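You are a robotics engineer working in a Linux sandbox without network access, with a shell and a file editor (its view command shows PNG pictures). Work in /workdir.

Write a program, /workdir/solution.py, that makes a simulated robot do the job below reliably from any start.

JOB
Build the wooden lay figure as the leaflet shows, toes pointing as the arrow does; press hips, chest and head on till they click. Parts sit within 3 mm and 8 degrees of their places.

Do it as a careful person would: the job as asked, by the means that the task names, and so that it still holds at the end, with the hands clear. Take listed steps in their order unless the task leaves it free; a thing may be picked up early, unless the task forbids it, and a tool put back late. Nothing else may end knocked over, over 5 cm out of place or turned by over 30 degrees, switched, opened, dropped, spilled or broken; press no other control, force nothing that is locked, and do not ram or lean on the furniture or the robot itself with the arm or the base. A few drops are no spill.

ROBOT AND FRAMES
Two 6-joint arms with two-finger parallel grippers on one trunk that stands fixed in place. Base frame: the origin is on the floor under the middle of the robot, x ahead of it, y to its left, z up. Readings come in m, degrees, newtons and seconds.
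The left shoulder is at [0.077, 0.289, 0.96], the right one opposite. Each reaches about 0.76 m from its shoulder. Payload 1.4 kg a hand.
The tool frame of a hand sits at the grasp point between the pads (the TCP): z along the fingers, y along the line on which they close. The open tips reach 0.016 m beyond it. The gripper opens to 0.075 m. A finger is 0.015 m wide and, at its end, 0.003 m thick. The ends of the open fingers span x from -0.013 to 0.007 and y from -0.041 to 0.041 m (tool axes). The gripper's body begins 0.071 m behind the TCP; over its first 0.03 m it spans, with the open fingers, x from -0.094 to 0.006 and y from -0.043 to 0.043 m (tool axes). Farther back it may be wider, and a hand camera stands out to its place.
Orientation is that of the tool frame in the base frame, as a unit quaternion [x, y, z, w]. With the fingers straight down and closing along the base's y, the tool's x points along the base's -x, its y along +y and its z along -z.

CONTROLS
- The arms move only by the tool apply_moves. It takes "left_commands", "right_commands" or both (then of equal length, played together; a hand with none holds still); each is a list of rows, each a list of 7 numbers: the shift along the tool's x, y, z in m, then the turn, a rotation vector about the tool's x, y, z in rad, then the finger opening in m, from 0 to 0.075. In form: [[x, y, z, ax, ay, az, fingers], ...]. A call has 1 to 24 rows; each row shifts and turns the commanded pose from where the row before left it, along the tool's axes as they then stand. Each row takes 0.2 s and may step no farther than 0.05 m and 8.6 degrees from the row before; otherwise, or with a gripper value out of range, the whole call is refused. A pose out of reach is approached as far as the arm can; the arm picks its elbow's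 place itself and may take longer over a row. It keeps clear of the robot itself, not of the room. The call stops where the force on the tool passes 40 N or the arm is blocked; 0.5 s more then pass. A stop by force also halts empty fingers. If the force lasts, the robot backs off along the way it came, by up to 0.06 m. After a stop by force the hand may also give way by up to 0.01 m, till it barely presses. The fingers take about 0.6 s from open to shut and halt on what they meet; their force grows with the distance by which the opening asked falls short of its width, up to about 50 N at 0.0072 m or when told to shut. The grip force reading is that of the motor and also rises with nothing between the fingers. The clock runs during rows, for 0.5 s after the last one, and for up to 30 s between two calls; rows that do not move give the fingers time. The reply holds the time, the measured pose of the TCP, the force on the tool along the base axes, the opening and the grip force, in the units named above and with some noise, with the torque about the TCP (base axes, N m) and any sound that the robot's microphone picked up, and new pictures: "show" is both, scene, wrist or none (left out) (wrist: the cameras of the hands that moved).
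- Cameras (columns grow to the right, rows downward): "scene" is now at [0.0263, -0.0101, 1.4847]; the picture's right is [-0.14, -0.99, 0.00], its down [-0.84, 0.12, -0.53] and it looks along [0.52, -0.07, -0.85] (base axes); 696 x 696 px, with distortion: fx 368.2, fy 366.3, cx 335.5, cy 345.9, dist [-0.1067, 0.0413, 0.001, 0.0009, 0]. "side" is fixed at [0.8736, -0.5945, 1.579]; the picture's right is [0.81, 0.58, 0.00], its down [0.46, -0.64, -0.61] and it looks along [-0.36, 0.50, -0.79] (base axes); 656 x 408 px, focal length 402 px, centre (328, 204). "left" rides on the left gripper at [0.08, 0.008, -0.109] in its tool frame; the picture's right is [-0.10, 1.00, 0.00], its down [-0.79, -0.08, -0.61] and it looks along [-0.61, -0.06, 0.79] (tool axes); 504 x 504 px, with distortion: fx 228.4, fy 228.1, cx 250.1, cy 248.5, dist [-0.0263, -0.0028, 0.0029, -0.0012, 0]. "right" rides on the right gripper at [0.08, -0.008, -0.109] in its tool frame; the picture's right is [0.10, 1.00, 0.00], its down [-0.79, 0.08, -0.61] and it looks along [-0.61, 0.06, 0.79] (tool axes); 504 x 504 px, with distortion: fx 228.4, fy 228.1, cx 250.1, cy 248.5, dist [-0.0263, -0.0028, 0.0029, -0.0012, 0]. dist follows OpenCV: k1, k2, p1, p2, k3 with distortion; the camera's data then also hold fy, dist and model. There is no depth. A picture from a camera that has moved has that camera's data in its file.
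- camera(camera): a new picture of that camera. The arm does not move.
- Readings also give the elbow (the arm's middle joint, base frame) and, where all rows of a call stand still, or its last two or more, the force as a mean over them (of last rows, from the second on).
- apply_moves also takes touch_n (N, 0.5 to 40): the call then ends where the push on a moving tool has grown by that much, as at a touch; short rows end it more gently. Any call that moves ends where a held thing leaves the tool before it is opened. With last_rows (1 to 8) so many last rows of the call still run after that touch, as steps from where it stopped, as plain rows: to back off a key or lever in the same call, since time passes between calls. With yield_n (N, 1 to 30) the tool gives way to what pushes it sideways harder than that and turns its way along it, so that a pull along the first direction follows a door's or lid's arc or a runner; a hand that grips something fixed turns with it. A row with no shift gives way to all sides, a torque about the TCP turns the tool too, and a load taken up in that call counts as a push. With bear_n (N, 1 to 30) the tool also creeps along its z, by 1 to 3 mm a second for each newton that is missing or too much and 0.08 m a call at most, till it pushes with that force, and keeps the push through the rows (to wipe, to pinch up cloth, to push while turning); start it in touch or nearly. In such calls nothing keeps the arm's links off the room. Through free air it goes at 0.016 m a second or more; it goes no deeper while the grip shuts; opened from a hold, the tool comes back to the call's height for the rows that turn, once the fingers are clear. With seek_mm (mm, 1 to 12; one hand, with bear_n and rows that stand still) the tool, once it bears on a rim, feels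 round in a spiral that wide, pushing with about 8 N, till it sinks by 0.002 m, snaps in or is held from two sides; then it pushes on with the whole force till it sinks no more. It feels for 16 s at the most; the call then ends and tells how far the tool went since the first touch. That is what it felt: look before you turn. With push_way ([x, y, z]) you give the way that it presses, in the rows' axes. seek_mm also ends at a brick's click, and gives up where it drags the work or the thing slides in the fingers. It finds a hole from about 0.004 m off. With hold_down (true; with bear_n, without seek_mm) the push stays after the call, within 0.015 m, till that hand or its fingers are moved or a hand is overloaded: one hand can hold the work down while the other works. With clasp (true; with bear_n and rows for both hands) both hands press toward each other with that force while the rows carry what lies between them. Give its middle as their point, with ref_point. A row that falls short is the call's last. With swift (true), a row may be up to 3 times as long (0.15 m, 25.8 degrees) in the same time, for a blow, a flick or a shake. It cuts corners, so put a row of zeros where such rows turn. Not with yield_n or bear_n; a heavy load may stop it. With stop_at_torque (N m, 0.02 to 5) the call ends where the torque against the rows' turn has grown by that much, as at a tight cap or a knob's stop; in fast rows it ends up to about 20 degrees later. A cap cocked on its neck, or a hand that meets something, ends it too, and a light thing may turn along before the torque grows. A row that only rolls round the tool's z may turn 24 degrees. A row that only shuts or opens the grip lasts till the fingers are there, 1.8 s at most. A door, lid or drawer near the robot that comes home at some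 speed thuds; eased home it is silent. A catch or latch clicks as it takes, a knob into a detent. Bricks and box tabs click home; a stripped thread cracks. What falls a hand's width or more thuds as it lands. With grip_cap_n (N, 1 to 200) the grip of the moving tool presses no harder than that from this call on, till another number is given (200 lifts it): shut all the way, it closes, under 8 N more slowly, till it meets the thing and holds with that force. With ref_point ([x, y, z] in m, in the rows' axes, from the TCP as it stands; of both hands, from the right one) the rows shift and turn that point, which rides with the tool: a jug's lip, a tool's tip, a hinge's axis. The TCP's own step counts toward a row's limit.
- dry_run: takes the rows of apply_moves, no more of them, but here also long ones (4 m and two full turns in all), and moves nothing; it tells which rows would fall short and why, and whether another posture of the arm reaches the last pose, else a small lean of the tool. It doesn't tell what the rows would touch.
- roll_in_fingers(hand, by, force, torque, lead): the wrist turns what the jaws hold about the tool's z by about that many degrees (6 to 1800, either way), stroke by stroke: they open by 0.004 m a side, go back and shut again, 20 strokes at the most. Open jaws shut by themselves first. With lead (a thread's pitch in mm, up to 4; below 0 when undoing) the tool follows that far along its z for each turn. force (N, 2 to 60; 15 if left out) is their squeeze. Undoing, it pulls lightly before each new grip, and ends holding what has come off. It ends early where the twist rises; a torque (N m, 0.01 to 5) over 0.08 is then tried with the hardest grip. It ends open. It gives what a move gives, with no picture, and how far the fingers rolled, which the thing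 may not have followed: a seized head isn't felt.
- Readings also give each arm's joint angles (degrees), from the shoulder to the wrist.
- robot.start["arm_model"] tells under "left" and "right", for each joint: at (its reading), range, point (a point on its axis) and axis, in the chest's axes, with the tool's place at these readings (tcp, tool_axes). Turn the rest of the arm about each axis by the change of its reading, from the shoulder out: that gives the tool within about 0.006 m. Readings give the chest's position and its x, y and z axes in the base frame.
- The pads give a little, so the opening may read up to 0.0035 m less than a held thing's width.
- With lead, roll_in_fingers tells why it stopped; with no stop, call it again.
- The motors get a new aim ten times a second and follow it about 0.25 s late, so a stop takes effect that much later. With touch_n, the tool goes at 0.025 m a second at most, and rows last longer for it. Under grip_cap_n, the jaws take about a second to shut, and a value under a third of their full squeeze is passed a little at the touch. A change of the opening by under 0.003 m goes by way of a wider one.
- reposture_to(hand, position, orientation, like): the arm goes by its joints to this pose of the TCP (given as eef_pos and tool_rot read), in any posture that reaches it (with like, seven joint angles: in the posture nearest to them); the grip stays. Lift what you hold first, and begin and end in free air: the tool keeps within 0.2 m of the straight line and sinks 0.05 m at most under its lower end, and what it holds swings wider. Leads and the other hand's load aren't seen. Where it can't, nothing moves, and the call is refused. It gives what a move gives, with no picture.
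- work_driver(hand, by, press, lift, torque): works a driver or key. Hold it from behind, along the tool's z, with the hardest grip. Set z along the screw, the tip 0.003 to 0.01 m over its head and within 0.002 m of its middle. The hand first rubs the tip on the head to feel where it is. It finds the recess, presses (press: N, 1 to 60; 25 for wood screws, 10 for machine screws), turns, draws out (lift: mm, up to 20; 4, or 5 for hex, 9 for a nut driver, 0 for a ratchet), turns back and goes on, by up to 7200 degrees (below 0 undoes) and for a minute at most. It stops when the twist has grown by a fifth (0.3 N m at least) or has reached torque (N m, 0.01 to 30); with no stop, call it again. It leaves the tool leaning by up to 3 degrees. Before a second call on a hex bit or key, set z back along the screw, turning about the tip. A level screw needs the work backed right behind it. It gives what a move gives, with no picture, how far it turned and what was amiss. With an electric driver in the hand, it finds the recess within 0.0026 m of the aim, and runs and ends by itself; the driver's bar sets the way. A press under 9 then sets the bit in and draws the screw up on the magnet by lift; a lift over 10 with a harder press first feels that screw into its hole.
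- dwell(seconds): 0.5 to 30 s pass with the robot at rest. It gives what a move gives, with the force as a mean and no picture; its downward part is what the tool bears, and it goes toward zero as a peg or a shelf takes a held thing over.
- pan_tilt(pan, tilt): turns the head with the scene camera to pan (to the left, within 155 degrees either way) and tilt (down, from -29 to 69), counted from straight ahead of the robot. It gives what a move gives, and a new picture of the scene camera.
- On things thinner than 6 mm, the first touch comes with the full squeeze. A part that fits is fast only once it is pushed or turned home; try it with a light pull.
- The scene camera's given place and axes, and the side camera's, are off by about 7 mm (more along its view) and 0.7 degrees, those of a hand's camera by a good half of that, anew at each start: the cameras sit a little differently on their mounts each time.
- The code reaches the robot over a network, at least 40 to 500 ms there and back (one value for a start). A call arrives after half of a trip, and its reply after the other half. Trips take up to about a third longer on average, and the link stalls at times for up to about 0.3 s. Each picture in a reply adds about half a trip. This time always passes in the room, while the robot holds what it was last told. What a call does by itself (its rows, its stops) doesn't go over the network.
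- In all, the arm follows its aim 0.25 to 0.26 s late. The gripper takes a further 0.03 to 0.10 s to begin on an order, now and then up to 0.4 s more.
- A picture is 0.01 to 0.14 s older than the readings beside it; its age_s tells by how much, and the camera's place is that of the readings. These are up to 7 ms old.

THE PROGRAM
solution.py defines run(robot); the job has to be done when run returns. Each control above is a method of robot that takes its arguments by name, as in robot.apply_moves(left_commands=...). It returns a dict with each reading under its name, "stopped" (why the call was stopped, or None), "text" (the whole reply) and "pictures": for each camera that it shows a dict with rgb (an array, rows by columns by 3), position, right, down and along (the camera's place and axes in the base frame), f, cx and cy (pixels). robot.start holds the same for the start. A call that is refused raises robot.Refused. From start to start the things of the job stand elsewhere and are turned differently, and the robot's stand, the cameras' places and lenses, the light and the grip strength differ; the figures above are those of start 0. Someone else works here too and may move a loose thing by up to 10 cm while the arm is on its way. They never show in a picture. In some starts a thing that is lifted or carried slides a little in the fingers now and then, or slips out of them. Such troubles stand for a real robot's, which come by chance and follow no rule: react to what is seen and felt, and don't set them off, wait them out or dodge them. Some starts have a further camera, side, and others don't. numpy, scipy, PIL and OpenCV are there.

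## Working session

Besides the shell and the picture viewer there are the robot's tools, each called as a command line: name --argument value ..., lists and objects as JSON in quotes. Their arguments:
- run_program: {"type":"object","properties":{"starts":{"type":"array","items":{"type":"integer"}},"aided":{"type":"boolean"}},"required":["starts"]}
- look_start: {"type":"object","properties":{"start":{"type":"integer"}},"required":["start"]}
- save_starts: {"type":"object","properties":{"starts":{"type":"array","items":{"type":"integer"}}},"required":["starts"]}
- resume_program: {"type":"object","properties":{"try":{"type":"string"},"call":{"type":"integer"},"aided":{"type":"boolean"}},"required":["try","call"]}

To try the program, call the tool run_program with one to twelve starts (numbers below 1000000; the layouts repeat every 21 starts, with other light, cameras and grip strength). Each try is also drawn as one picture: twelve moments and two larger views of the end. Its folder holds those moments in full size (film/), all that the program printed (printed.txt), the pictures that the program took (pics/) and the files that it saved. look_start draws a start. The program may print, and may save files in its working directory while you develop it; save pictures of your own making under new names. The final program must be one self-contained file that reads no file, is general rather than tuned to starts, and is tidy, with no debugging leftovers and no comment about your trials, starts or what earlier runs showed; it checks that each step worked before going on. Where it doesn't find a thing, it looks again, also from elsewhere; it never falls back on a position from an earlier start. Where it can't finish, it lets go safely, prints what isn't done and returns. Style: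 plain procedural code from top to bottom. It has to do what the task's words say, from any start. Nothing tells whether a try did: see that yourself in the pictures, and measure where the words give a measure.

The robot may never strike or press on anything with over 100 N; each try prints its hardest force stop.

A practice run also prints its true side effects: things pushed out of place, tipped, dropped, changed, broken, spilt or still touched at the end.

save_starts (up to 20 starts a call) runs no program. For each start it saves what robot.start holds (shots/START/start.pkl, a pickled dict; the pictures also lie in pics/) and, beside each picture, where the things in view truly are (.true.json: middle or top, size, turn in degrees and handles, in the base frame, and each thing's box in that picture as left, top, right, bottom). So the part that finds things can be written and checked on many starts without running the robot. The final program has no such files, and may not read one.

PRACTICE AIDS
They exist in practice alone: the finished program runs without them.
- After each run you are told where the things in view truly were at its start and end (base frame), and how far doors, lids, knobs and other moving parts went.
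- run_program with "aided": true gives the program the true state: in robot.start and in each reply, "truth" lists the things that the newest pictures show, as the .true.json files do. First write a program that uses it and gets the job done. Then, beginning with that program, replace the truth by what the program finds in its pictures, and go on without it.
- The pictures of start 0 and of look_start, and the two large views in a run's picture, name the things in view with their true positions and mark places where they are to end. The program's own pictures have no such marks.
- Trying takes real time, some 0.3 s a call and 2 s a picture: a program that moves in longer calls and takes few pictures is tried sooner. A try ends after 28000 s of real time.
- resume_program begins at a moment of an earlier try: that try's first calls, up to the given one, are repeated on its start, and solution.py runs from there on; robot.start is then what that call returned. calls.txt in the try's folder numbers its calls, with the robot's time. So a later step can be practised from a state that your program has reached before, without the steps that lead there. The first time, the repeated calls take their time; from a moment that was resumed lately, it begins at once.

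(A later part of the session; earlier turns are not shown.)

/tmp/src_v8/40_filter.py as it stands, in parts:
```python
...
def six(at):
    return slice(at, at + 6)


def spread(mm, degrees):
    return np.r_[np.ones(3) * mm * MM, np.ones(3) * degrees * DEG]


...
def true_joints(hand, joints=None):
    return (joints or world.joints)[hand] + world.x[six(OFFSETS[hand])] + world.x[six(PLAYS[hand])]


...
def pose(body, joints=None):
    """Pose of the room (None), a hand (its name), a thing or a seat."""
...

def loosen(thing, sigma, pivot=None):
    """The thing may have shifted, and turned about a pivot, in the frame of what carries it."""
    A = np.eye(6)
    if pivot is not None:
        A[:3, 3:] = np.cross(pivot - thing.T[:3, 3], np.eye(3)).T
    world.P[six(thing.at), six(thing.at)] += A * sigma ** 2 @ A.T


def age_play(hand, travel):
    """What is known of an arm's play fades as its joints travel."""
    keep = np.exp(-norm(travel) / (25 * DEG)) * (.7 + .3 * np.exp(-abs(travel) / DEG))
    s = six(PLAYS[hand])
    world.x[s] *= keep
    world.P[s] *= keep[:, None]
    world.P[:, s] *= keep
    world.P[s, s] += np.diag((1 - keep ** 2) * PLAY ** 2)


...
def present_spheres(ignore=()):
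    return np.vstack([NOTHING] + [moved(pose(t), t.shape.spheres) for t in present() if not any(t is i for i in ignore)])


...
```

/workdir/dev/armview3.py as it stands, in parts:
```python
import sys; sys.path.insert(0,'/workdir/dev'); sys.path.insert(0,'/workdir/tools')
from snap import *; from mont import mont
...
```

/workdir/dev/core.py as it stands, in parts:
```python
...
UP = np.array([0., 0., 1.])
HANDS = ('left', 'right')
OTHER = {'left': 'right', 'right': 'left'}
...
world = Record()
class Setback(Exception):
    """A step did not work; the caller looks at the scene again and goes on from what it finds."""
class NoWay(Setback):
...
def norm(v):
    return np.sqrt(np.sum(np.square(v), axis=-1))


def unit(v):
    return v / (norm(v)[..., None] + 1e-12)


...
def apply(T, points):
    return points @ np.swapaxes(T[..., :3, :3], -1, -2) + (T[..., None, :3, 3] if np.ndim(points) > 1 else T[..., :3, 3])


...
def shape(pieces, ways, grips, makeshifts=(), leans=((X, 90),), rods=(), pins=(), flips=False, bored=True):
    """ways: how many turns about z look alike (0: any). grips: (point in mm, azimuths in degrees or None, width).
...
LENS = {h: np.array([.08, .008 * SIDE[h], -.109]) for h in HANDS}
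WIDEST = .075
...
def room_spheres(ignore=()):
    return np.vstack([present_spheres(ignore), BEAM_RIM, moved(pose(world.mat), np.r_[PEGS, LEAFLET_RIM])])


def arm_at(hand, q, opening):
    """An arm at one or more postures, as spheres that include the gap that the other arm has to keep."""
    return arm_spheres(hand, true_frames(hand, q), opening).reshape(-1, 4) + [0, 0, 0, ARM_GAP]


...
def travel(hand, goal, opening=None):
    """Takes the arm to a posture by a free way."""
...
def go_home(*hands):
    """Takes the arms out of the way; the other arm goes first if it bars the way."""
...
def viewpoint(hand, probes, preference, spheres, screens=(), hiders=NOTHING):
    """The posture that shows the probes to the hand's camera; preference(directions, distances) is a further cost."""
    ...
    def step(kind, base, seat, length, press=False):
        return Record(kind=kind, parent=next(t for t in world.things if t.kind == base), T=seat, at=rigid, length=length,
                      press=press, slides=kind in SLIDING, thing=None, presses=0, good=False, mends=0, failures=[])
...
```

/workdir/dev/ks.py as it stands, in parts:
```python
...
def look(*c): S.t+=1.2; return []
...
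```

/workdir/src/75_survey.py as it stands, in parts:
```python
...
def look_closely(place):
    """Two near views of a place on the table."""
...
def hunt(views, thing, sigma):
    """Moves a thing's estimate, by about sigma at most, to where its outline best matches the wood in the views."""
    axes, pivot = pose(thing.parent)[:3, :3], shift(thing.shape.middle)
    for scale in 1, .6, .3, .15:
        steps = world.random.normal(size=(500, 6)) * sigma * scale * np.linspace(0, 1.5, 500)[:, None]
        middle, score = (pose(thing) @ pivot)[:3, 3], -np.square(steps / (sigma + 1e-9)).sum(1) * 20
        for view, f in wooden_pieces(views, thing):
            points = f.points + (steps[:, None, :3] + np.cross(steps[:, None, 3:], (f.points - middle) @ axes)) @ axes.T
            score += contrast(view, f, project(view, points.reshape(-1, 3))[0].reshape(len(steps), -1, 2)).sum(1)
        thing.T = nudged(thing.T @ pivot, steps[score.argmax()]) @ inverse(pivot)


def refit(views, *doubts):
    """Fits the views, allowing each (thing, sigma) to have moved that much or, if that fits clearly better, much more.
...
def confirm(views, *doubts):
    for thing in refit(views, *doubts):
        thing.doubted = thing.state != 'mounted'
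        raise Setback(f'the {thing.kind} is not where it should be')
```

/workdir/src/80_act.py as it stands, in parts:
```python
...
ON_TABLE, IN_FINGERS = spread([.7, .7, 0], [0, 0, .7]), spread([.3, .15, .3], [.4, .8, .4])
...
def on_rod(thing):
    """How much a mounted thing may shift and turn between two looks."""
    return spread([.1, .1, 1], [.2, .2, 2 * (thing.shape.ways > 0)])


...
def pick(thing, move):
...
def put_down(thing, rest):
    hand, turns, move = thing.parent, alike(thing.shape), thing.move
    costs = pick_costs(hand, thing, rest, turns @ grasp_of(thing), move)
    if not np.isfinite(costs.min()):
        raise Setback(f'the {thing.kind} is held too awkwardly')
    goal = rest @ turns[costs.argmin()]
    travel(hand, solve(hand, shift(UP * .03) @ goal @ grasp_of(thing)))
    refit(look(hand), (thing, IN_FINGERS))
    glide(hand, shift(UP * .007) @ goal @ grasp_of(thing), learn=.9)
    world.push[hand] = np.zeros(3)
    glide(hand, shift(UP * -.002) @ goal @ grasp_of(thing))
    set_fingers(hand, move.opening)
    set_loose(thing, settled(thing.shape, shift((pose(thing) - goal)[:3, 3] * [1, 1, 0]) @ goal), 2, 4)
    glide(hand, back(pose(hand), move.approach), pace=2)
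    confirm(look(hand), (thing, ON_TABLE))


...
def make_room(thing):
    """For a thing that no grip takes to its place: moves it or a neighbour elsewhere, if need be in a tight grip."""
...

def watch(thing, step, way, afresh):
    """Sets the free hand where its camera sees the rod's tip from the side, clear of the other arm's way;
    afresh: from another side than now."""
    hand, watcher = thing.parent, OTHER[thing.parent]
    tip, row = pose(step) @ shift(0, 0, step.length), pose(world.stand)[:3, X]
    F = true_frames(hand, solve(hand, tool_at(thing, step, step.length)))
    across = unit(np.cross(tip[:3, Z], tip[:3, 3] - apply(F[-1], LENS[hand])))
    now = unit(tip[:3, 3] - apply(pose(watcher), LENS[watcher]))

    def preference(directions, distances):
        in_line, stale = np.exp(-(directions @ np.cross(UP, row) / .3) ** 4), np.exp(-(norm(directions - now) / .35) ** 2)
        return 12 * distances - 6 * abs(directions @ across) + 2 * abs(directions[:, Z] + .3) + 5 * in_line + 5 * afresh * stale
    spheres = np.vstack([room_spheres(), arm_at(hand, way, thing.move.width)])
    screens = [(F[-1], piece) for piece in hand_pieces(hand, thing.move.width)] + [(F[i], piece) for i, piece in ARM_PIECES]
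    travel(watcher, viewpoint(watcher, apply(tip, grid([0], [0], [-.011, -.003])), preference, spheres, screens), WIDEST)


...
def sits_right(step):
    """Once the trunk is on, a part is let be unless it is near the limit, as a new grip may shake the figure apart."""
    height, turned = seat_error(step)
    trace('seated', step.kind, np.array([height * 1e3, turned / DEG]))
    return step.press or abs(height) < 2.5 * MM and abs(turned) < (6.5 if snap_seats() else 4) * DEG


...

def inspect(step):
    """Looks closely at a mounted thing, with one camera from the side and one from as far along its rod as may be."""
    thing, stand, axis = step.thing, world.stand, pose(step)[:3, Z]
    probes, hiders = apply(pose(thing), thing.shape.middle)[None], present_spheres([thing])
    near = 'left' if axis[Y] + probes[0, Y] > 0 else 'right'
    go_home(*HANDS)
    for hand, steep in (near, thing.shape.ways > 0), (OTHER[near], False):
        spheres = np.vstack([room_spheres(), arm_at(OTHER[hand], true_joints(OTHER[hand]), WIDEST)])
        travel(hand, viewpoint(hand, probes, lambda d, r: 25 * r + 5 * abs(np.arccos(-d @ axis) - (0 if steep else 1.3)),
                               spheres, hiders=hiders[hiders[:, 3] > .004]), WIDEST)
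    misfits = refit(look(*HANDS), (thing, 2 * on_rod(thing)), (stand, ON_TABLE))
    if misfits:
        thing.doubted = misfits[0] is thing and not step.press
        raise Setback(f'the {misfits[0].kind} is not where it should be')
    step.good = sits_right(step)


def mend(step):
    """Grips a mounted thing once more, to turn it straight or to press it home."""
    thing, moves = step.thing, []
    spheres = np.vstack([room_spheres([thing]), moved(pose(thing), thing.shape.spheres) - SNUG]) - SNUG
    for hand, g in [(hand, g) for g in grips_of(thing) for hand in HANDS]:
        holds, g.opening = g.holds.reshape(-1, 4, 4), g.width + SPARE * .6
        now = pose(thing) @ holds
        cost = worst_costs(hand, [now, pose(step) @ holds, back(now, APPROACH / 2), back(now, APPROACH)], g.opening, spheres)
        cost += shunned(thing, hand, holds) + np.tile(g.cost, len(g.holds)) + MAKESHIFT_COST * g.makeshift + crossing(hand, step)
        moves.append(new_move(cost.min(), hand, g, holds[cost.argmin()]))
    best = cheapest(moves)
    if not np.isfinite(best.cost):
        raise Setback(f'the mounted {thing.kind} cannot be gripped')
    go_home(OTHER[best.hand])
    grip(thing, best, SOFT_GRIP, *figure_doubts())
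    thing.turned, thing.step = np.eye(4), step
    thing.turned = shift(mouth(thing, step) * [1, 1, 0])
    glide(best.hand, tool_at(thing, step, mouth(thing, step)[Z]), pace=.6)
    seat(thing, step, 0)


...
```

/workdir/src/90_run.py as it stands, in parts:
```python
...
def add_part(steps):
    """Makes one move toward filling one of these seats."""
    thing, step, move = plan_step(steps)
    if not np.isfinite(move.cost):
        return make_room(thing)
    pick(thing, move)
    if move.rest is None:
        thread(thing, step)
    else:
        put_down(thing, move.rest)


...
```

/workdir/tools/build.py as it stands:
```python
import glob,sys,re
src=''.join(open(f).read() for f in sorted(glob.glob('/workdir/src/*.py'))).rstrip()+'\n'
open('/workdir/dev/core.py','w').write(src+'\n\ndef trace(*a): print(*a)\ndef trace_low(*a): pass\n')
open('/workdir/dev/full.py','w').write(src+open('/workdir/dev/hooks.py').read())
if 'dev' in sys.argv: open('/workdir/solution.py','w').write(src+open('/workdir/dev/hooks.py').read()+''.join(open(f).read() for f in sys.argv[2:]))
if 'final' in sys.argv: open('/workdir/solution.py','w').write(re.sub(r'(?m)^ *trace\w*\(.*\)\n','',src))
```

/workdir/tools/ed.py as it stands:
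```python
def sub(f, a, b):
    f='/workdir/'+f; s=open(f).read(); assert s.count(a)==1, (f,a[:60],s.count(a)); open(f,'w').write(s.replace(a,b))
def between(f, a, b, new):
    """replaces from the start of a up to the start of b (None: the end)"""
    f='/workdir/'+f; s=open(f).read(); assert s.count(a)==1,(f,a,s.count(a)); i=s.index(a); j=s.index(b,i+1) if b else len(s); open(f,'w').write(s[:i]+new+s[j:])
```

```bash
cd /tmp/rp; python /tmp/hy.py 032 028; cat /tmp/ks1.txt | tail -2; ps aux | grep ks.py | head -2
```

```text
028_start10 727 r tilt 15 op 15.4 survey -2.9 tool-true 57.3 inhand 59.4 rest
028_start10 752 l tilt 52 op 12.2 tool-rest -0.1 inhand 0.4 ['-0.24', '2.05']
028_start10 784 r tilt 49 op 15.3 survey 2.6 tool-true -57.0 inhand -59.5 []
028_start10 866 r tilt 52 op 16.1 tool-rest 72.9 inhand 74.7 ['2.04', '5.52']
028_start11 706 r tilt 30 op 12.0 survey 2.0 tool-true 2.6 inhand -0.2 ['-1.41', '0.08']
028_start11 737 r tilt 0 op 16.7 survey 2.2 tool-true 76.4 inhand 74.6 rest
028_start11 759 l tilt 52 op 12.0 tool-rest -0.3 inhand 0.5 ['-0.51', '-4.83']
028_start12 658 r tilt 38 op 12.1 survey 2.6 tool-true 2.8 inhand 0.0 ['-0.19', '0.05']
028_start12 690 r tilt 49 op 15.7 survey 1.0 tool-true -58.9 inhand -60.1 rest
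028_start12 713 r tilt 49 op 16.2 tool-rest -74.8 inhand -74.6 rest
028_start12 735 r tilt 49 op 16.2 tool-rest -74.8 inhand -75.1 rest
028_start13 932 r tilt 49 op 12.9 survey -1.8 tool-true 28.3 inhand 29.4 rest
028_start13 957 l tilt 15 op 12.0 tool-rest -0.1 inhand -0.1 ['0.41', '-0.77']
028_start13 997 r tilt 52 op 15.5 survey 2.0 tool-true 61.7 inhand 60.4 ['-1.01', '2.48']
028_start14 664 r tilt 30 op 12.0 survey 1.3 tool-true 0.9 inhand 0.7 ['-0.4']
028_start14 866 r tilt 49 op 16.1 survey 0.1 tool-true 74.8 inhand 75.0 rest
028_start17 650 r tilt 38 op 11.8 survey 3.1 tool-true 3.2 inhand 0.4 []
028_start18 122 r tilt 38 op 13.5 survey -2.6 tool-true -32.9 inhand -31.0 rest
028_start18 816 r tilt 38 op 12.1 tool-rest -0.1 inhand -0.1 ['1.89', '2.']
028_start18 846 r tilt 30 op 16.9 survey -1.0 tool-true 88.8 inhand 89.7 rest
028_start18 864 r tilt 38 op 11.6 tool-rest 0.1 inhand -0.1 rest
028_start18 881 l tilt 30 op 12.1 tool-rest 2.1 inhand -1.2 []
028_start18 904 l tilt 30 op 11.6 tool-rest 0.6 inhand -0.3 []
028_start18 926 l tilt 30 op 12.0 tool-rest 0.1 inhand -1.3 []
032_start21 784 r tilt 52 op 13.2 survey 4.5 tool-true 34.3 inhand 30.2 rest
032_start21 806 r tilt 45 op 11.9 tool-rest 0.1 inhand -0.1 ['-0.24', '1.98']
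032_start21 837 r tilt 52 op 15.8 survey 2.6 tool-true 62.8 inhand 59.8 rest
032_start21 859 l tilt 30 op 12.0 tool-rest -0.4 inhand 0.1 ['1.36', '0.52']
032_start29 877 r tilt 38 op 11.7 survey -0.5 tool-true -0.1 inhand 0.1 ['1.09', '5.91']
032_start29 925 r tilt 0 op 15.4 survey 4.3 tool-true -56.5 inhand -58.6 rest
032_start29 944 l tilt 52 op 16.1 tool-rest 73.9 inhand 74.7 ['-0.45', '-1.27']
032_start31 736 r tilt 38 op 11.9 survey 2.5 tool-true 2.4 inhand 0.0 ['-1.99', '-5.31']
032_start31 833 r tilt 8 op 15.6 survey -2.1 tool-true 57.0 inhand 59.4 rest
032_start31 855 l tilt 38 op 12.2 tool-rest 0.6 inhand 0.0 ['1.05', '-6.43']
032_start32 742 r tilt 30 op 12.1 survey -0.4 tool-true -0.0 inhand 0.3 ['-1.36', '2.19']
032_start32 775 r tilt 0 op 16.3 survey 0.1 tool-true 75.1 inhand 74.5 rest
032_start32 793 l tilt 38 op 12.1 tool-rest 0.8 inhand -0.1 ['0.28', '-0.31']
032_start33 768 r tilt 38 op 11.9 survey 2.9 tool-true 3.2 inhand 0.0 ['1.38', '2.42']
032_start33 813 r tilt 49 op 13.3 survey -1.2 tool-true -31.4 inhand -29.5 rest
032_start33 834 l tilt 38 op 12.2 tool-rest -1.4 inhand -0.2 ['0.58', '1.43']
032_start34 625 r tilt 38 op 12.0 survey 0.0 tool-true 0.3 inhand 0.3 ['-0.43', '5.42']
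032_start34 657 r tilt 38 op 13.4 survey 1.5 tool-true 31.6 inhand 29.4 rest
032_start34 677 l tilt 38 op 11.9 tool-rest 0.3 inhand 0.3 ['1.66', '-9.12']
032_start36 764 r tilt 45 op 12.0 survey -7.1 tool-true -7.3 inhand -0.3 ['2.06', '8.93']
032_start36 844 r tilt 30 op 15.2 survey -0.8 tool-true 59.2 inhand 59.5 rest
032_start36 865 l tilt 45 op 12.2 tool-rest -0.4 inhand 0.2 ['1.44', '3.11']
032_start39 155 r tilt 8 op 15.3 survey -1.8 tool-true 58.6 inhand 59.8 rest
032_start39 894 r tilt 30 op 12.2 tool-rest 0.4 inhand -0.2 ['0.23', '2.8']
032_start39 926 r tilt 45 op 16.9 survey -1.5 tool-true 88.5 inhand -89.9 rest
032_start39 945 l tilt 22 op 11.8 tool-rest -0.2 inhand -0.4 ['1.43', '1.48']
032_start40 829 r tilt 38 op 11.6 survey -3.8 tool-true -3.5 inhand -0.3 []
0 cpu 184 sim 1603 18 foot:l4R knee:r4R knee:r4R [ 0.43 -0.  ] stan:l1R foot:l10R foot:r3 foot:r12R foot:r3 shin:r1 shin:r1 knee:r3 knee:r3 thig:l1 thig:r1 hips:r2 Pr25 wais:r3 ches:r4 Pr30 head:r3 Pr35 uppe:l1 uppe:r1 fore:r1 fore:l1 hand:r6R hand:r2 hand:r7R hand:l2
19 cpu 69 sim 1495 18 head:r1R shin:l1R knee:l4R [ 0.46 -0.  ] stan:r1R foot:l4 foot:l12R foot:l3 shin:l1 shin:r1 knee:l3 knee:l3 thig:r1 thig:l1 hips:r3 Pr25 ches:r5R wais:r6 ches:l4 Pl35 head:r3 Pr35 uppe:l1 uppe:r1 fore:r1 fore:l1 hand:r2 hand:l2
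agent    13172  0.0  0.0   4320  2644 ?        S    07:38   0:00 grep ks.py
```

```bash
pkill -f ks.py; cd /workdir; cat > /tmp/e6.py <<'E'
import sys; sys.path.insert(0,'/workdir/tools')
from ed import *
between('src/40_filter.py','def loosen','def age_play','''def free_turns(thing):
    """Leaves of a turn what a thing can do: a wooden hand keeps its spin between the pads, whatever its outline suggests."""
    axis = thing.T[:3, Z] * (thing.state == 'held' and thing.kind == 'hand')
    return np.eye(3) - np.outer(axis, axis)


def loosen(thing, sigma, pivot=None):
    """The thing may have shifted, and turned about a pivot, in the frame of what carries it."""
    A = np.eye(6)
    if pivot is not None:
        A[:3, 3:] = np.cross(pivot - thing.T[:3, 3], np.eye(3)).T
    A[:, 3:] = A[:, 3:] @ free_turns(thing)
    world.P[six(thing.at), six(thing.at)] += A * sigma ** 2 @ A.T


''')
sub('src/75_survey.py','''        middle, score = (pose(thing) @ pivot)''','''        steps[:, 3:] = steps[:, 3:] @ free_turns(thing)
        middle, score = (pose(thing) @ pivot)''')
sub('src/90_run.py','''        return make_room(thing)
    pick(thing, move)
''','''        return make_room(thing)
    if thing.kind == 'hand' and move.rest is None:
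        loosen(thing, spread(0, [0, 0, 3]), apply(thing.T, thing.shape.middle))
        for view in look_closely(apply(pose(thing), thing.shape.middle)):
            confirm([view], (thing, ON_TABLE))
    pick(thing, move)
''')
sub('src/90_run.py','''    """Makes one move toward filling one of these seats."""''','''    """Makes one move toward filling one of these seats. A wooden hand's turn shows best from above, before it is gripped."""''')
between('src/80_act.py','def inspect','def mend','''def inspect(step):
    """Looks closely at a mounted thing, with one camera from the side and one from as far along its rod as may be.
    A hand, whose turn is hard to see, is then looked at from two other sides as well."""
    thing, axis = step.thing, pose(step)[:3, Z]
    probes, hiders = apply(pose(thing), thing.shape.middle)[None], present_spheres([thing])
    near = 'left' if axis[Y] + probes[0, Y] > 0 else 'right'

    def preference(directions, distances):
        return 25 * distances + 5 * abs(np.arccos(-directions @ axis) - angle) + again * staleness(hand, probes[0], directions)
    go_home(*HANDS)
    for again in range(1 + (thing.kind == 'hand')):
        for hand, angle in (near, 0 if thing.shape.ways else 1.3), (OTHER[near], 1.3):
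            spheres = np.vstack([room_spheres(), arm_at(OTHER[hand], true_joints(OTHER[hand]), WIDEST)])
            travel(hand, viewpoint(hand, probes, preference, spheres, hiders=hiders[hiders[:, 3] > .004]), WIDEST)
        for misfit in refit(look(*HANDS), (thing, on_rod(thing) * (.5 if again else 2)), (world.stand, ON_TABLE)):
            thing.doubted = misfit is thing and not step.press
            raise Setback(f'the {misfit.kind} is not where it should be')
    step.good = sits_right(step)


''')
sub('src/80_act.py','''def watch(thing''','''def staleness(hand, target, directions):
    """A cost for looking at a target from about the same side as now."""
    return 5 * np.exp(-(norm(directions - unit(target - apply(pose(hand), LENS[hand]))) / .35) ** 2)


def watch(thing''')
sub('src/80_act.py','''    now = unit(tip[:3, 3] - apply(pose(watcher), LENS[watcher]))

    def preference(directions, distances):
        in_line, stale = np.exp(-(directions @ np.cross(UP, row) / .3) ** 4), np.exp(-(norm(directions - now) / .35) ** 2)
        return 12 * distances - 6 * abs(directions @ across) + 2 * abs(directions[:, Z] + .3) + 5 * in_line + 5 * afresh * stale
''','''
    def preference(directions, distances):
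        in_line, stale = np.exp(-(directions @ np.cross(UP, row) / .3) ** 4), staleness(watcher, tip[:3, 3], directions)
        return 12 * distances - 6 * abs(directions @ across) + 2 * abs(directions[:, Z] + .3) + 5 * in_line + afresh * stale
''')
E
python /tmp/e6.py; python tools/build.py; cd /tmp/rp; export OMP_NUM_THREADS=1; (timeout 280 python /workdir/dev/ks.py 2 v > /tmp/a2.txt 2>&1 &); timeout 200 python -u /workdir/dev/ks.py 1 v > /tmp/a1.txt 2>&1; grep -v "miss\|aim\|lower\|mouth\|seat\|thread" /tmp/a1.txt | cut -c1-150 | head -50
```

```text
recover
place_stand
pick knee@[0.446, 0.045, 0.739] lean0 left cost 3.7 tilt 0 REST
put_down knee@[0.446, 0.045, 0.769] lean0 
stand to [ 0.42 -0.    0.74] 0.6397583620124873
pick stand@[0.573, -0.027, 0.739] lean0 right cost 0.6 tilt 45 REST
put_down stand@[0.573, -0.027, 0.769] lean0 
pick foot@[0.369, 0.338, 0.739] lean0 left cost 3.5 tilt 15
pick foot@[0.467, 0.148, 0.739] lean0 left cost 9.6 tilt 0 REST
put_down foot@[0.467, 0.148, 0.769] lean0 
pick foot@[0.48, 0.231, 0.739] lean0 left cost 3.4 tilt 22
pick shin@[0.575, 0.251, 0.739] lean0 left cost 0.8 tilt 45
pick shin@[0.381, 0.275, 0.739] lean0 right cost 0.9 tilt 52
pick knee@[0.4, 0.2, 0.739] lean0 right cost 2.9 tilt 49
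make_room knee@[0.574, 0.442, 0.738] lean98
pick knee@[0.574, 0.442, 0.738] lean98 left cost 6.6 tilt 104 REST
put_down knee@[0.574, 0.442, 0.768] lean98 
pick knee@[0.402, -0.181, 0.754] lean158 right cost 8.7 tilt 165 REST
put_down knee@[0.402, -0.181, 0.784] lean158 
pick knee@[0.38, -0.2, 0.753] lean180 right cost 8.4 tilt 180 REST
put_down knee@[0.38, -0.2, 0.783] lean180 
pick knee@[0.4, -0.18, 0.753] lean180 right cost 8.4 tilt 180 REST
put_down knee@[0.4, -0.18, 0.783] lean180 
pick knee@[0.4, -0.2, 0.753] lean180 right cost 8.4 tilt 180 REST
put_down knee@[0.4, -0.2, 0.783] lean180 
pick knee@[0.38, -0.2, 0.753] lean180 right cost 8.4 tilt 180 REST
put_down knee@[0.38, -0.2, 0.783] lean180 
pick knee@[0.38, -0.2, 0.753] lean180 right cost 8.4 tilt 180 REST
put_down knee@[0.38, -0.2, 0.783] lean180 
pick knee@[0.38, -0.2, 0.753] lean180 right cost 8.4 tilt 180 REST
put_down knee@[0.38, -0.2, 0.783] lean180 
```

```bash
cd /workdir; cat > /tmp/e7.py <<'E'
import sys; sys.path.insert(0,'/workdir/tools')
from ed import *
sub('src/80_act.py',"* [1, 1, 0]) @ goal), 2, 4)","* [1, 1, 0]) @ rest), 2, 4)")
E
python /tmp/e7.py; python tools/build.py; cd /tmp/rp;  grep -v "miss\|aim\|lower\|mouth\|seat\|thread" /tmp/a2.txt | cut -c1-150 | tail -5; pkill -f ks.py; export OMP_NUM_THREADS=1; (for k in 2 3 4 5 6 7 8 9 18; do timeout 300 python -u /workdir/dev/ks.py $k || echo $k TIMEOUT; done > /tmp/ks2.txt 2>&1 &); (for k in 1 10 12 14 11 13 17 16 0; do timeout 300 python -u /workdir/dev/ks.py $k || echo $k TIMEOUT; done > /tmp/ks1.txt 2>&1 &) ; sleep 420; cat /tmp/ks1.txt /tmp/ks2.txt
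```

```text
pick hand@[0.489, -0.355, 0.739] lean0 right cost 2.2 tilt 30
pick hand@[0.471, -0.274, 0.739] lean0 right cost 4.7 tilt 0 REST
put_down hand@[0.471, -0.274, 0.769] lean0 
pick hand@[0.4, -0.2, 0.739] lean0 left cost 1.8 tilt 38
2 cpu 166 sim 1516 18 uppe:l1R [ 0.42 -0.  ] stan:l1R foot:l3 foot:l26R foot:l11R foot:r3 shin:r1 shin:l1 knee:l3 knee:r3 thig:l1 thig:l1 hips:r2 Pr20
1 cpu 105 sim 1541 18 knee:l4R [ 0.42 -0.  ] stan:r1R foot:l4 foot:l10R foot:l3 shin:l1 shin:r1 knee:r3 knee:l7R knee:l3 thig:l0 thig:l1 hips:r2 Pr20 wais:r3 ches:r4 Pr30 head:r3 Pr30 uppe:l1 uppe:r1 fore:l1 fore:r1 hand:r2 hand:r5R hand:l2
10 cpu 95 sim 1485 18 [ 0.42 -0.  ] stan:r1R foot:r3 foot:l3 shin:r1 shin:l1 knee:l3 knee:r3 thig:l0 thig:r1 hips:r2 Pr20 wais:r8R wais:r3 ches:r4 Pr30 head:r2 Pr35 uppe:l1 uppe:r1 fore:r1 fore:r4R fore:l1 hand:r2 hand:r5R hand:l2
12 cpu 70 sim 1515 18 [ 0.42 -0.  ] stan:l1R foot:l3 foot:l4 shin:l1 shin:l1 knee:l3 knee:l3 thig:l1 thig:l1 hips:l2 Pl20 wais:l3 ches:r4 Pr30 head:r2 Pr35 uppe:l1 uppe:r1 fore:r1 fore:r19R fore:r8R fore:l1 hand:r2 hand:r6R hand:l2
14 cpu 77 sim 1514 18 foot:l4R [ 0.42 -0.  ] stan:r1R foot:l3 foot:l3 shin:l1 shin:r1 knee:l3 knee:r3 thig:l0 thig:r1 hips:r2 Pr20 wais:r9R wais:r3 ches:r4 Pr30 head:r2 Pr30 uppe:r1 uppe:r3R uppe:l1 fore:l1 fore:r1 hand:r2 hand:r5R hand:l2
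2 cpu 173 sim 1516 18 uppe:l1R [ 0.42 -0.  ] stan:l1R foot:l3 foot:l26R foot:l11R foot:r3 shin:r1 shin:l1 knee:l3 knee:r3 thig:l1 thig:l1 hips:r2 Pr20 wais:r3 ches:r6 Pr30 head:r2 Pr30 uppe:r1 uppe:l1 fore:r1 fore:l1 hand:r2 hand:r5R hand:l2
3 cpu 92 sim 1505 18 foot:r4R [ 0.42 -0.  ] stan:r1R foot:l3 foot:r10R foot:r3 shin:l1 shin:r1 knee:l3 knee:l3 thig:l1 thig:l1 hips:r2 Pr20 wais:r3 ches:r4 Pr30 head:l2 Pl30 uppe:l1 uppe:r1 fore:l1 fore:r1 hand:r2 hand:r5R hand:l2
4 cpu 56 sim 1381 18 [ 0.43 -0.  ] stan:l1R foot:r3 foot:l5 shin:l1 shin:l1 knee:l3 knee:l3 thig:l1 thig:l1 hips:r2 Pr20 wais:r3 ches:r7 Pr30 head:r2 Pr35 uppe:r1 uppe:l2 fore:r1 fore:l1 hand:l2 hand:r2
5 cpu 52 sim 1463 18 knee:l4R [ 0.42 -0.  ] stan:l1R foot:r3 foot:l3 shin:l1 shin:r1 knee:l3 knee:l3 thig:l1 thig:l1 hips:r2 Pr20 wais:r3 ches:l4 Pl30 head:r3 Pr30 uppe:r1 uppe:l1 fore:l1 fore:r1 hand:r2 hand:r6R hand:l2
```

```bash
cat /tmp/ks1.txt /tmp/ks2.txt | cut -c1-330; ps aux | grep "ks.py" | grep -v grep | wc -l
```

```text
1 cpu 105 sim 1541 18 knee:l4R [ 0.42 -0.  ] stan:r1R foot:l4 foot:l10R foot:l3 shin:l1 shin:r1 knee:r3 knee:l7R knee:l3 thig:l0 thig:l1 hips:r2 Pr20 wais:r3 ches:r4 Pr30 head:r3 Pr30 uppe:l1 uppe:r1 fore:l1 fore:r1 hand:r2 hand:r5R hand:l2
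10 cpu 95 sim 1485 18 [ 0.42 -0.  ] stan:r1R foot:r3 foot:l3 shin:r1 shin:l1 knee:l3 knee:r3 thig:l0 thig:r1 hips:r2 Pr20 wais:r8R wais:r3 ches:r4 Pr30 head:r2 Pr35 uppe:l1 uppe:r1 fore:r1 fore:r4R fore:l1 hand:r2 hand:r5R hand:l2
12 cpu 70 sim 1515 18 [ 0.42 -0.  ] stan:l1R foot:l3 foot:l4 shin:l1 shin:l1 knee:l3 knee:l3 thig:l1 thig:l1 hips:l2 Pl20 wais:l3 ches:r4 Pr30 head:r2 Pr35 uppe:l1 uppe:r1 fore:r1 fore:r19R fore:r8R fore:l1 hand:r2 hand:r6R hand:l2
14 cpu 77 sim 1514 18 foot:l4R [ 0.42 -0.  ] stan:r1R foot:l3 foot:l3 shin:l1 shin:r1 knee:l3 knee:r3 thig:l0 thig:r1 hips:r2 Pr20 wais:r9R wais:r3 ches:r4 Pr30 head:r2 Pr30 uppe:r1 uppe:r3R uppe:l1 fore:l1 fore:r1 hand:r2 hand:r5R hand:l2
11 cpu 93 sim 1584 18 knee:r4R [ 0.42 -0.01] stan:r1R foot:l9R foot:r3 foot:r12R foot:r3 shin:l1 shin:r1 knee:l3 knee:r3 thig:l0 thig:r1 hips:r2 Pr20 wais:r3 ches:r5 Pr30 head:r2 Pr30 uppe:r1 uppe:r4R uppe:l1 fore:l1 fore:r1 hand:r2 hand:r5R hand:l2
13 cpu 72 sim 1444 18 [ 0.42 -0.  ] stan:l1R foot:l3 foot:l7 shin:l1 shin:l1 knee:l3 knee:l3 thig:l0 thig:l1 hips:l2 Pl20 wais:r3 ches:r6 Pr30 head:r2 Pr30 uppe:r1 uppe:l1 fore:r1 fore:r4R fore:l1 hand:r2 hand:r5R hand:l2
17 cpu 91 sim 1568 18 uppe:r1R knee:l4R [ 0.42 -0.  ] stan:r1R foot:l3 foot:r11R foot:l3 shin:r1 shin:r1 knee:r3 knee:l3 thig:l0 thig:l1 hips:r2 Pr20 wais:r3 ches:r5 Pr30 head:r2 Pr30 uppe:r1 uppe:l1 fore:r1 fore:r4R fore:l1 hand:r2 hand:r5R hand:l2
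16 cpu 103 sim 1655 18 [ 0.42 -0.  ] stan:l1R foot:l9R foot:r3 foot:l8R foot:r3 shin:r1 shin:r1 knee:l3 knee:r3 thig:r1 thig:l1 hips:r3 Pr20 wais:r3 ches:l11R ches:l4 Pl30 head:r7R head:r2 Pr35 uppe:r3 uppe:r3R uppe:l1 fore:r1 fore:l1 hand:r2 hand:r5R hand:l2
0 cpu 108 sim 1681 18 foot:l4R knee:r4R knee:r4R [ 0.43 -0.  ] stan:l1R foot:l10R foot:r3 foot:r12R foot:r3 shin:r1 shin:r1 knee:r3 knee:r3 thig:l1 thig:r1 hips:r2 Pr25 wais:r3 ches:r4 Pr30 head:r3 Pr35 uppe:l1 uppe:r1 fore:r1 fore:l1 hand:r6R hand:r2 hand:r7R hand:l2
2 cpu 173 sim 1516 18 uppe:l1R [ 0.42 -0.  ] stan:l1R foot:l3 foot:l26R foot:l11R foot:r3 shin:r1 shin:l1 knee:l3 knee:r3 thig:l1 thig:l1 hips:r2 Pr20 wais:r3 ches:r6 Pr30 head:r2 Pr30 uppe:r1 uppe:l1 fore:r1 fore:l1 hand:r2 hand:r5R hand:l2
3 cpu 92 sim 1505 18 foot:r4R [ 0.42 -0.  ] stan:r1R foot:l3 foot:r10R foot:r3 shin:l1 shin:r1 knee:l3 knee:l3 thig:l1 thig:l1 hips:r2 Pr20 wais:r3 ches:r4 Pr30 head:l2 Pl30 uppe:l1 uppe:r1 fore:l1 fore:r1 hand:r2 hand:r5R hand:l2
4 cpu 56 sim 1381 18 [ 0.43 -0.  ] stan:l1R foot:r3 foot:l5 shin:l1 shin:l1 knee:l3 knee:l3 thig:l1 thig:l1 hips:r2 Pr20 wais:r3 ches:r7 Pr30 head:r2 Pr35 uppe:r1 uppe:l2 fore:r1 fore:l1 hand:l2 hand:r2
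5 cpu 52 sim 1463 18 knee:l4R [ 0.42 -0.  ] stan:l1R foot:r3 foot:l3 shin:l1 shin:r1 knee:l3 knee:l3 thig:l1 thig:l1 hips:r2 Pr20 wais:r3 ches:l4 Pl30 head:r3 Pr30 uppe:r1 uppe:l1 fore:l1 fore:r1 hand:r2 hand:r6R hand:l2
6 cpu 57 sim 1482 18 foot:r4R [ 0.42 -0.  ] stan:l1R foot:r3 foot:r4 shin:l1 shin:l1 knee:r3 knee:l3 thig:l1 thig:r1 hips:r2 Pr20 wais:r3 ches:r6 Pr30 head:r2 Pr35 uppe:l1 uppe:r1 fore:r1 fore:r4R fore:l1 hand:r2 hand:r5R hand:l2
7 cpu 88 sim 1463 18 foot:r4R [ 0.43 -0.  ] stan:r1R foot:r3 foot:l6 shin:l1 shin:l1 knee:l3 knee:l3 thig:l0 thig:r1 hips:l2 Pl20 wais:r3 ches:r5 Pr30 head:r3 Pr35 uppe:l1 uppe:r1 fore:r1 fore:l1 hand:r2 hand:r5R hand:l2
8 cpu 83 sim 1634 18 thig:l0R knee:l4R [0.47 0.02] stan:l1R foot:l3 foot:r11R foot:r4 shin:l1 shin:l1 knee:r3 knee:l3 thig:l1 thig:l1 hips:r3 Pl25 wais:r3 ches:r7 Pl35 head:r3 Pl35 uppe:r1 uppe:r3R uppe:l1 fore:r1 fore:r8R fore:l1 hand:r2 hand:r7R hand:l3
9 cpu 87 sim 1495 18 foot:r4R [ 0.42 -0.01] stan:r1R foot:l3 foot:r9R foot:r3 shin:l1 shin:l1 knee:l3 knee:r3 thig:l0 thig:l1 hips:r3 Pr15 wais:r3 ches:r4 Pr30 head:r2 Pr30 uppe:r1 uppe:l1 fore:l1 fore:r1 hand:r2 hand:r5R hand:l2
18 cpu 94 sim 1690 18 fore:l1R shin:l1R [ 0.42 -0.  ] stan:l1R foot:l10R foot:r3 hips:r2R hand:r1R ches:r2R foot:r11R foot:r4 shin:r1 shin:l1 knee:l3 knee:r3 thig:l1 thig:l1 hips:r2 Pr20 wais:r3 ches:r4 Pr30 head:r2 Pr30 uppe:l1 uppe:r1 fore:l1 fore:r1 hand:r2 hand:r5R hand:l2
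0
```

```bash
cd /workdir && cp -r src /tmp/src_v9 && python tools/names.py; python tools/build.py dev && wc -l solution.py src/*.py
```

```text
duplicates {}
unused ['run']
undefined y in 
undefined low in 
undefined high in 
undefined top in 
undefined s in 
undefined w in 
undefined z in 
undefined T in 
undefined h in 
undefined x0 in 
undefined x1 in 
undefined i in 
undefined x in 
undefined a in 
undefined b in 
unused local a in /lathe
unused local F in /place_camera
unused local corners in /fingertips
unused local yaws in /resting_poses
unused local probes in /sights_of
unused local light in /surface_misfit
unused local dark in /surface_misfit
unused local now in /polish
unused local inward in /by_ways
unused local step in /by_ways
unused local reply in /look
unused local freed in /thread_costs
unused local lean in /rest_poses
unused local yaws in /rest_poses
unused local cost in /free_rests
unused local further in /plan_move
unused local put_costs in /plan_step
unused local hand in /look_closely
unused local sway in /figure_doubts
unused local spheres in /press
shadows [('/age_play', 'travel(arg)'), ('/screened', 'enter'), ('/find_edges', 'outside'), ('/find_edges', 'contrast'), ('/turned_alike', 'shape(arg)'), ('/laid_down', 'shape(arg)'), ('/resting_poses', 'shape(arg)'), ('/cover', 'shape(arg)'), ('/rest_doubt', 'shape(arg)'), ('/surface_misfit', 'shape(arg)'), ('/polish', 'shape(arg)'), ('/by_ways', 'back'), ('/leaflet_steps/step', 'seat(arg)'), ('/leaflet_steps/step', 'press(arg)'), ('/alike', 'shape(arg)'), ('/grips_of', 'shape'), ('/pick_costs', 'grip(arg)'), ('/thread_costs', 'seat'), ('/rest_poses', 'shape(arg)'), ('/settled', 'shape(arg)'), ('/new_move', 'grip(arg)'), ('/take_costs', 'grip(arg)'), ('/best_move', 'grip'), ('/plan_move', 'grip'), ('/plan_shift',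 'grip'), ('/plan_step/put_costs', 'grip(arg)'), ('/set_aside', 'shape')]
  2343 solution.py
   125 src/10_head.py
    87 src/20_parts.py
    90 src/30_arm.py
   169 src/40_filter.py
   285 src/50_measure.py
    38 src/55_mat.py
   194 src/57_recognise.py
   133 src/60_space.py
   187 src/65_motion.py
   231 src/70_plan.py
   198 src/75_survey.py
   397 src/80_act.py
   140 src/90_run.py
  4617 total
```

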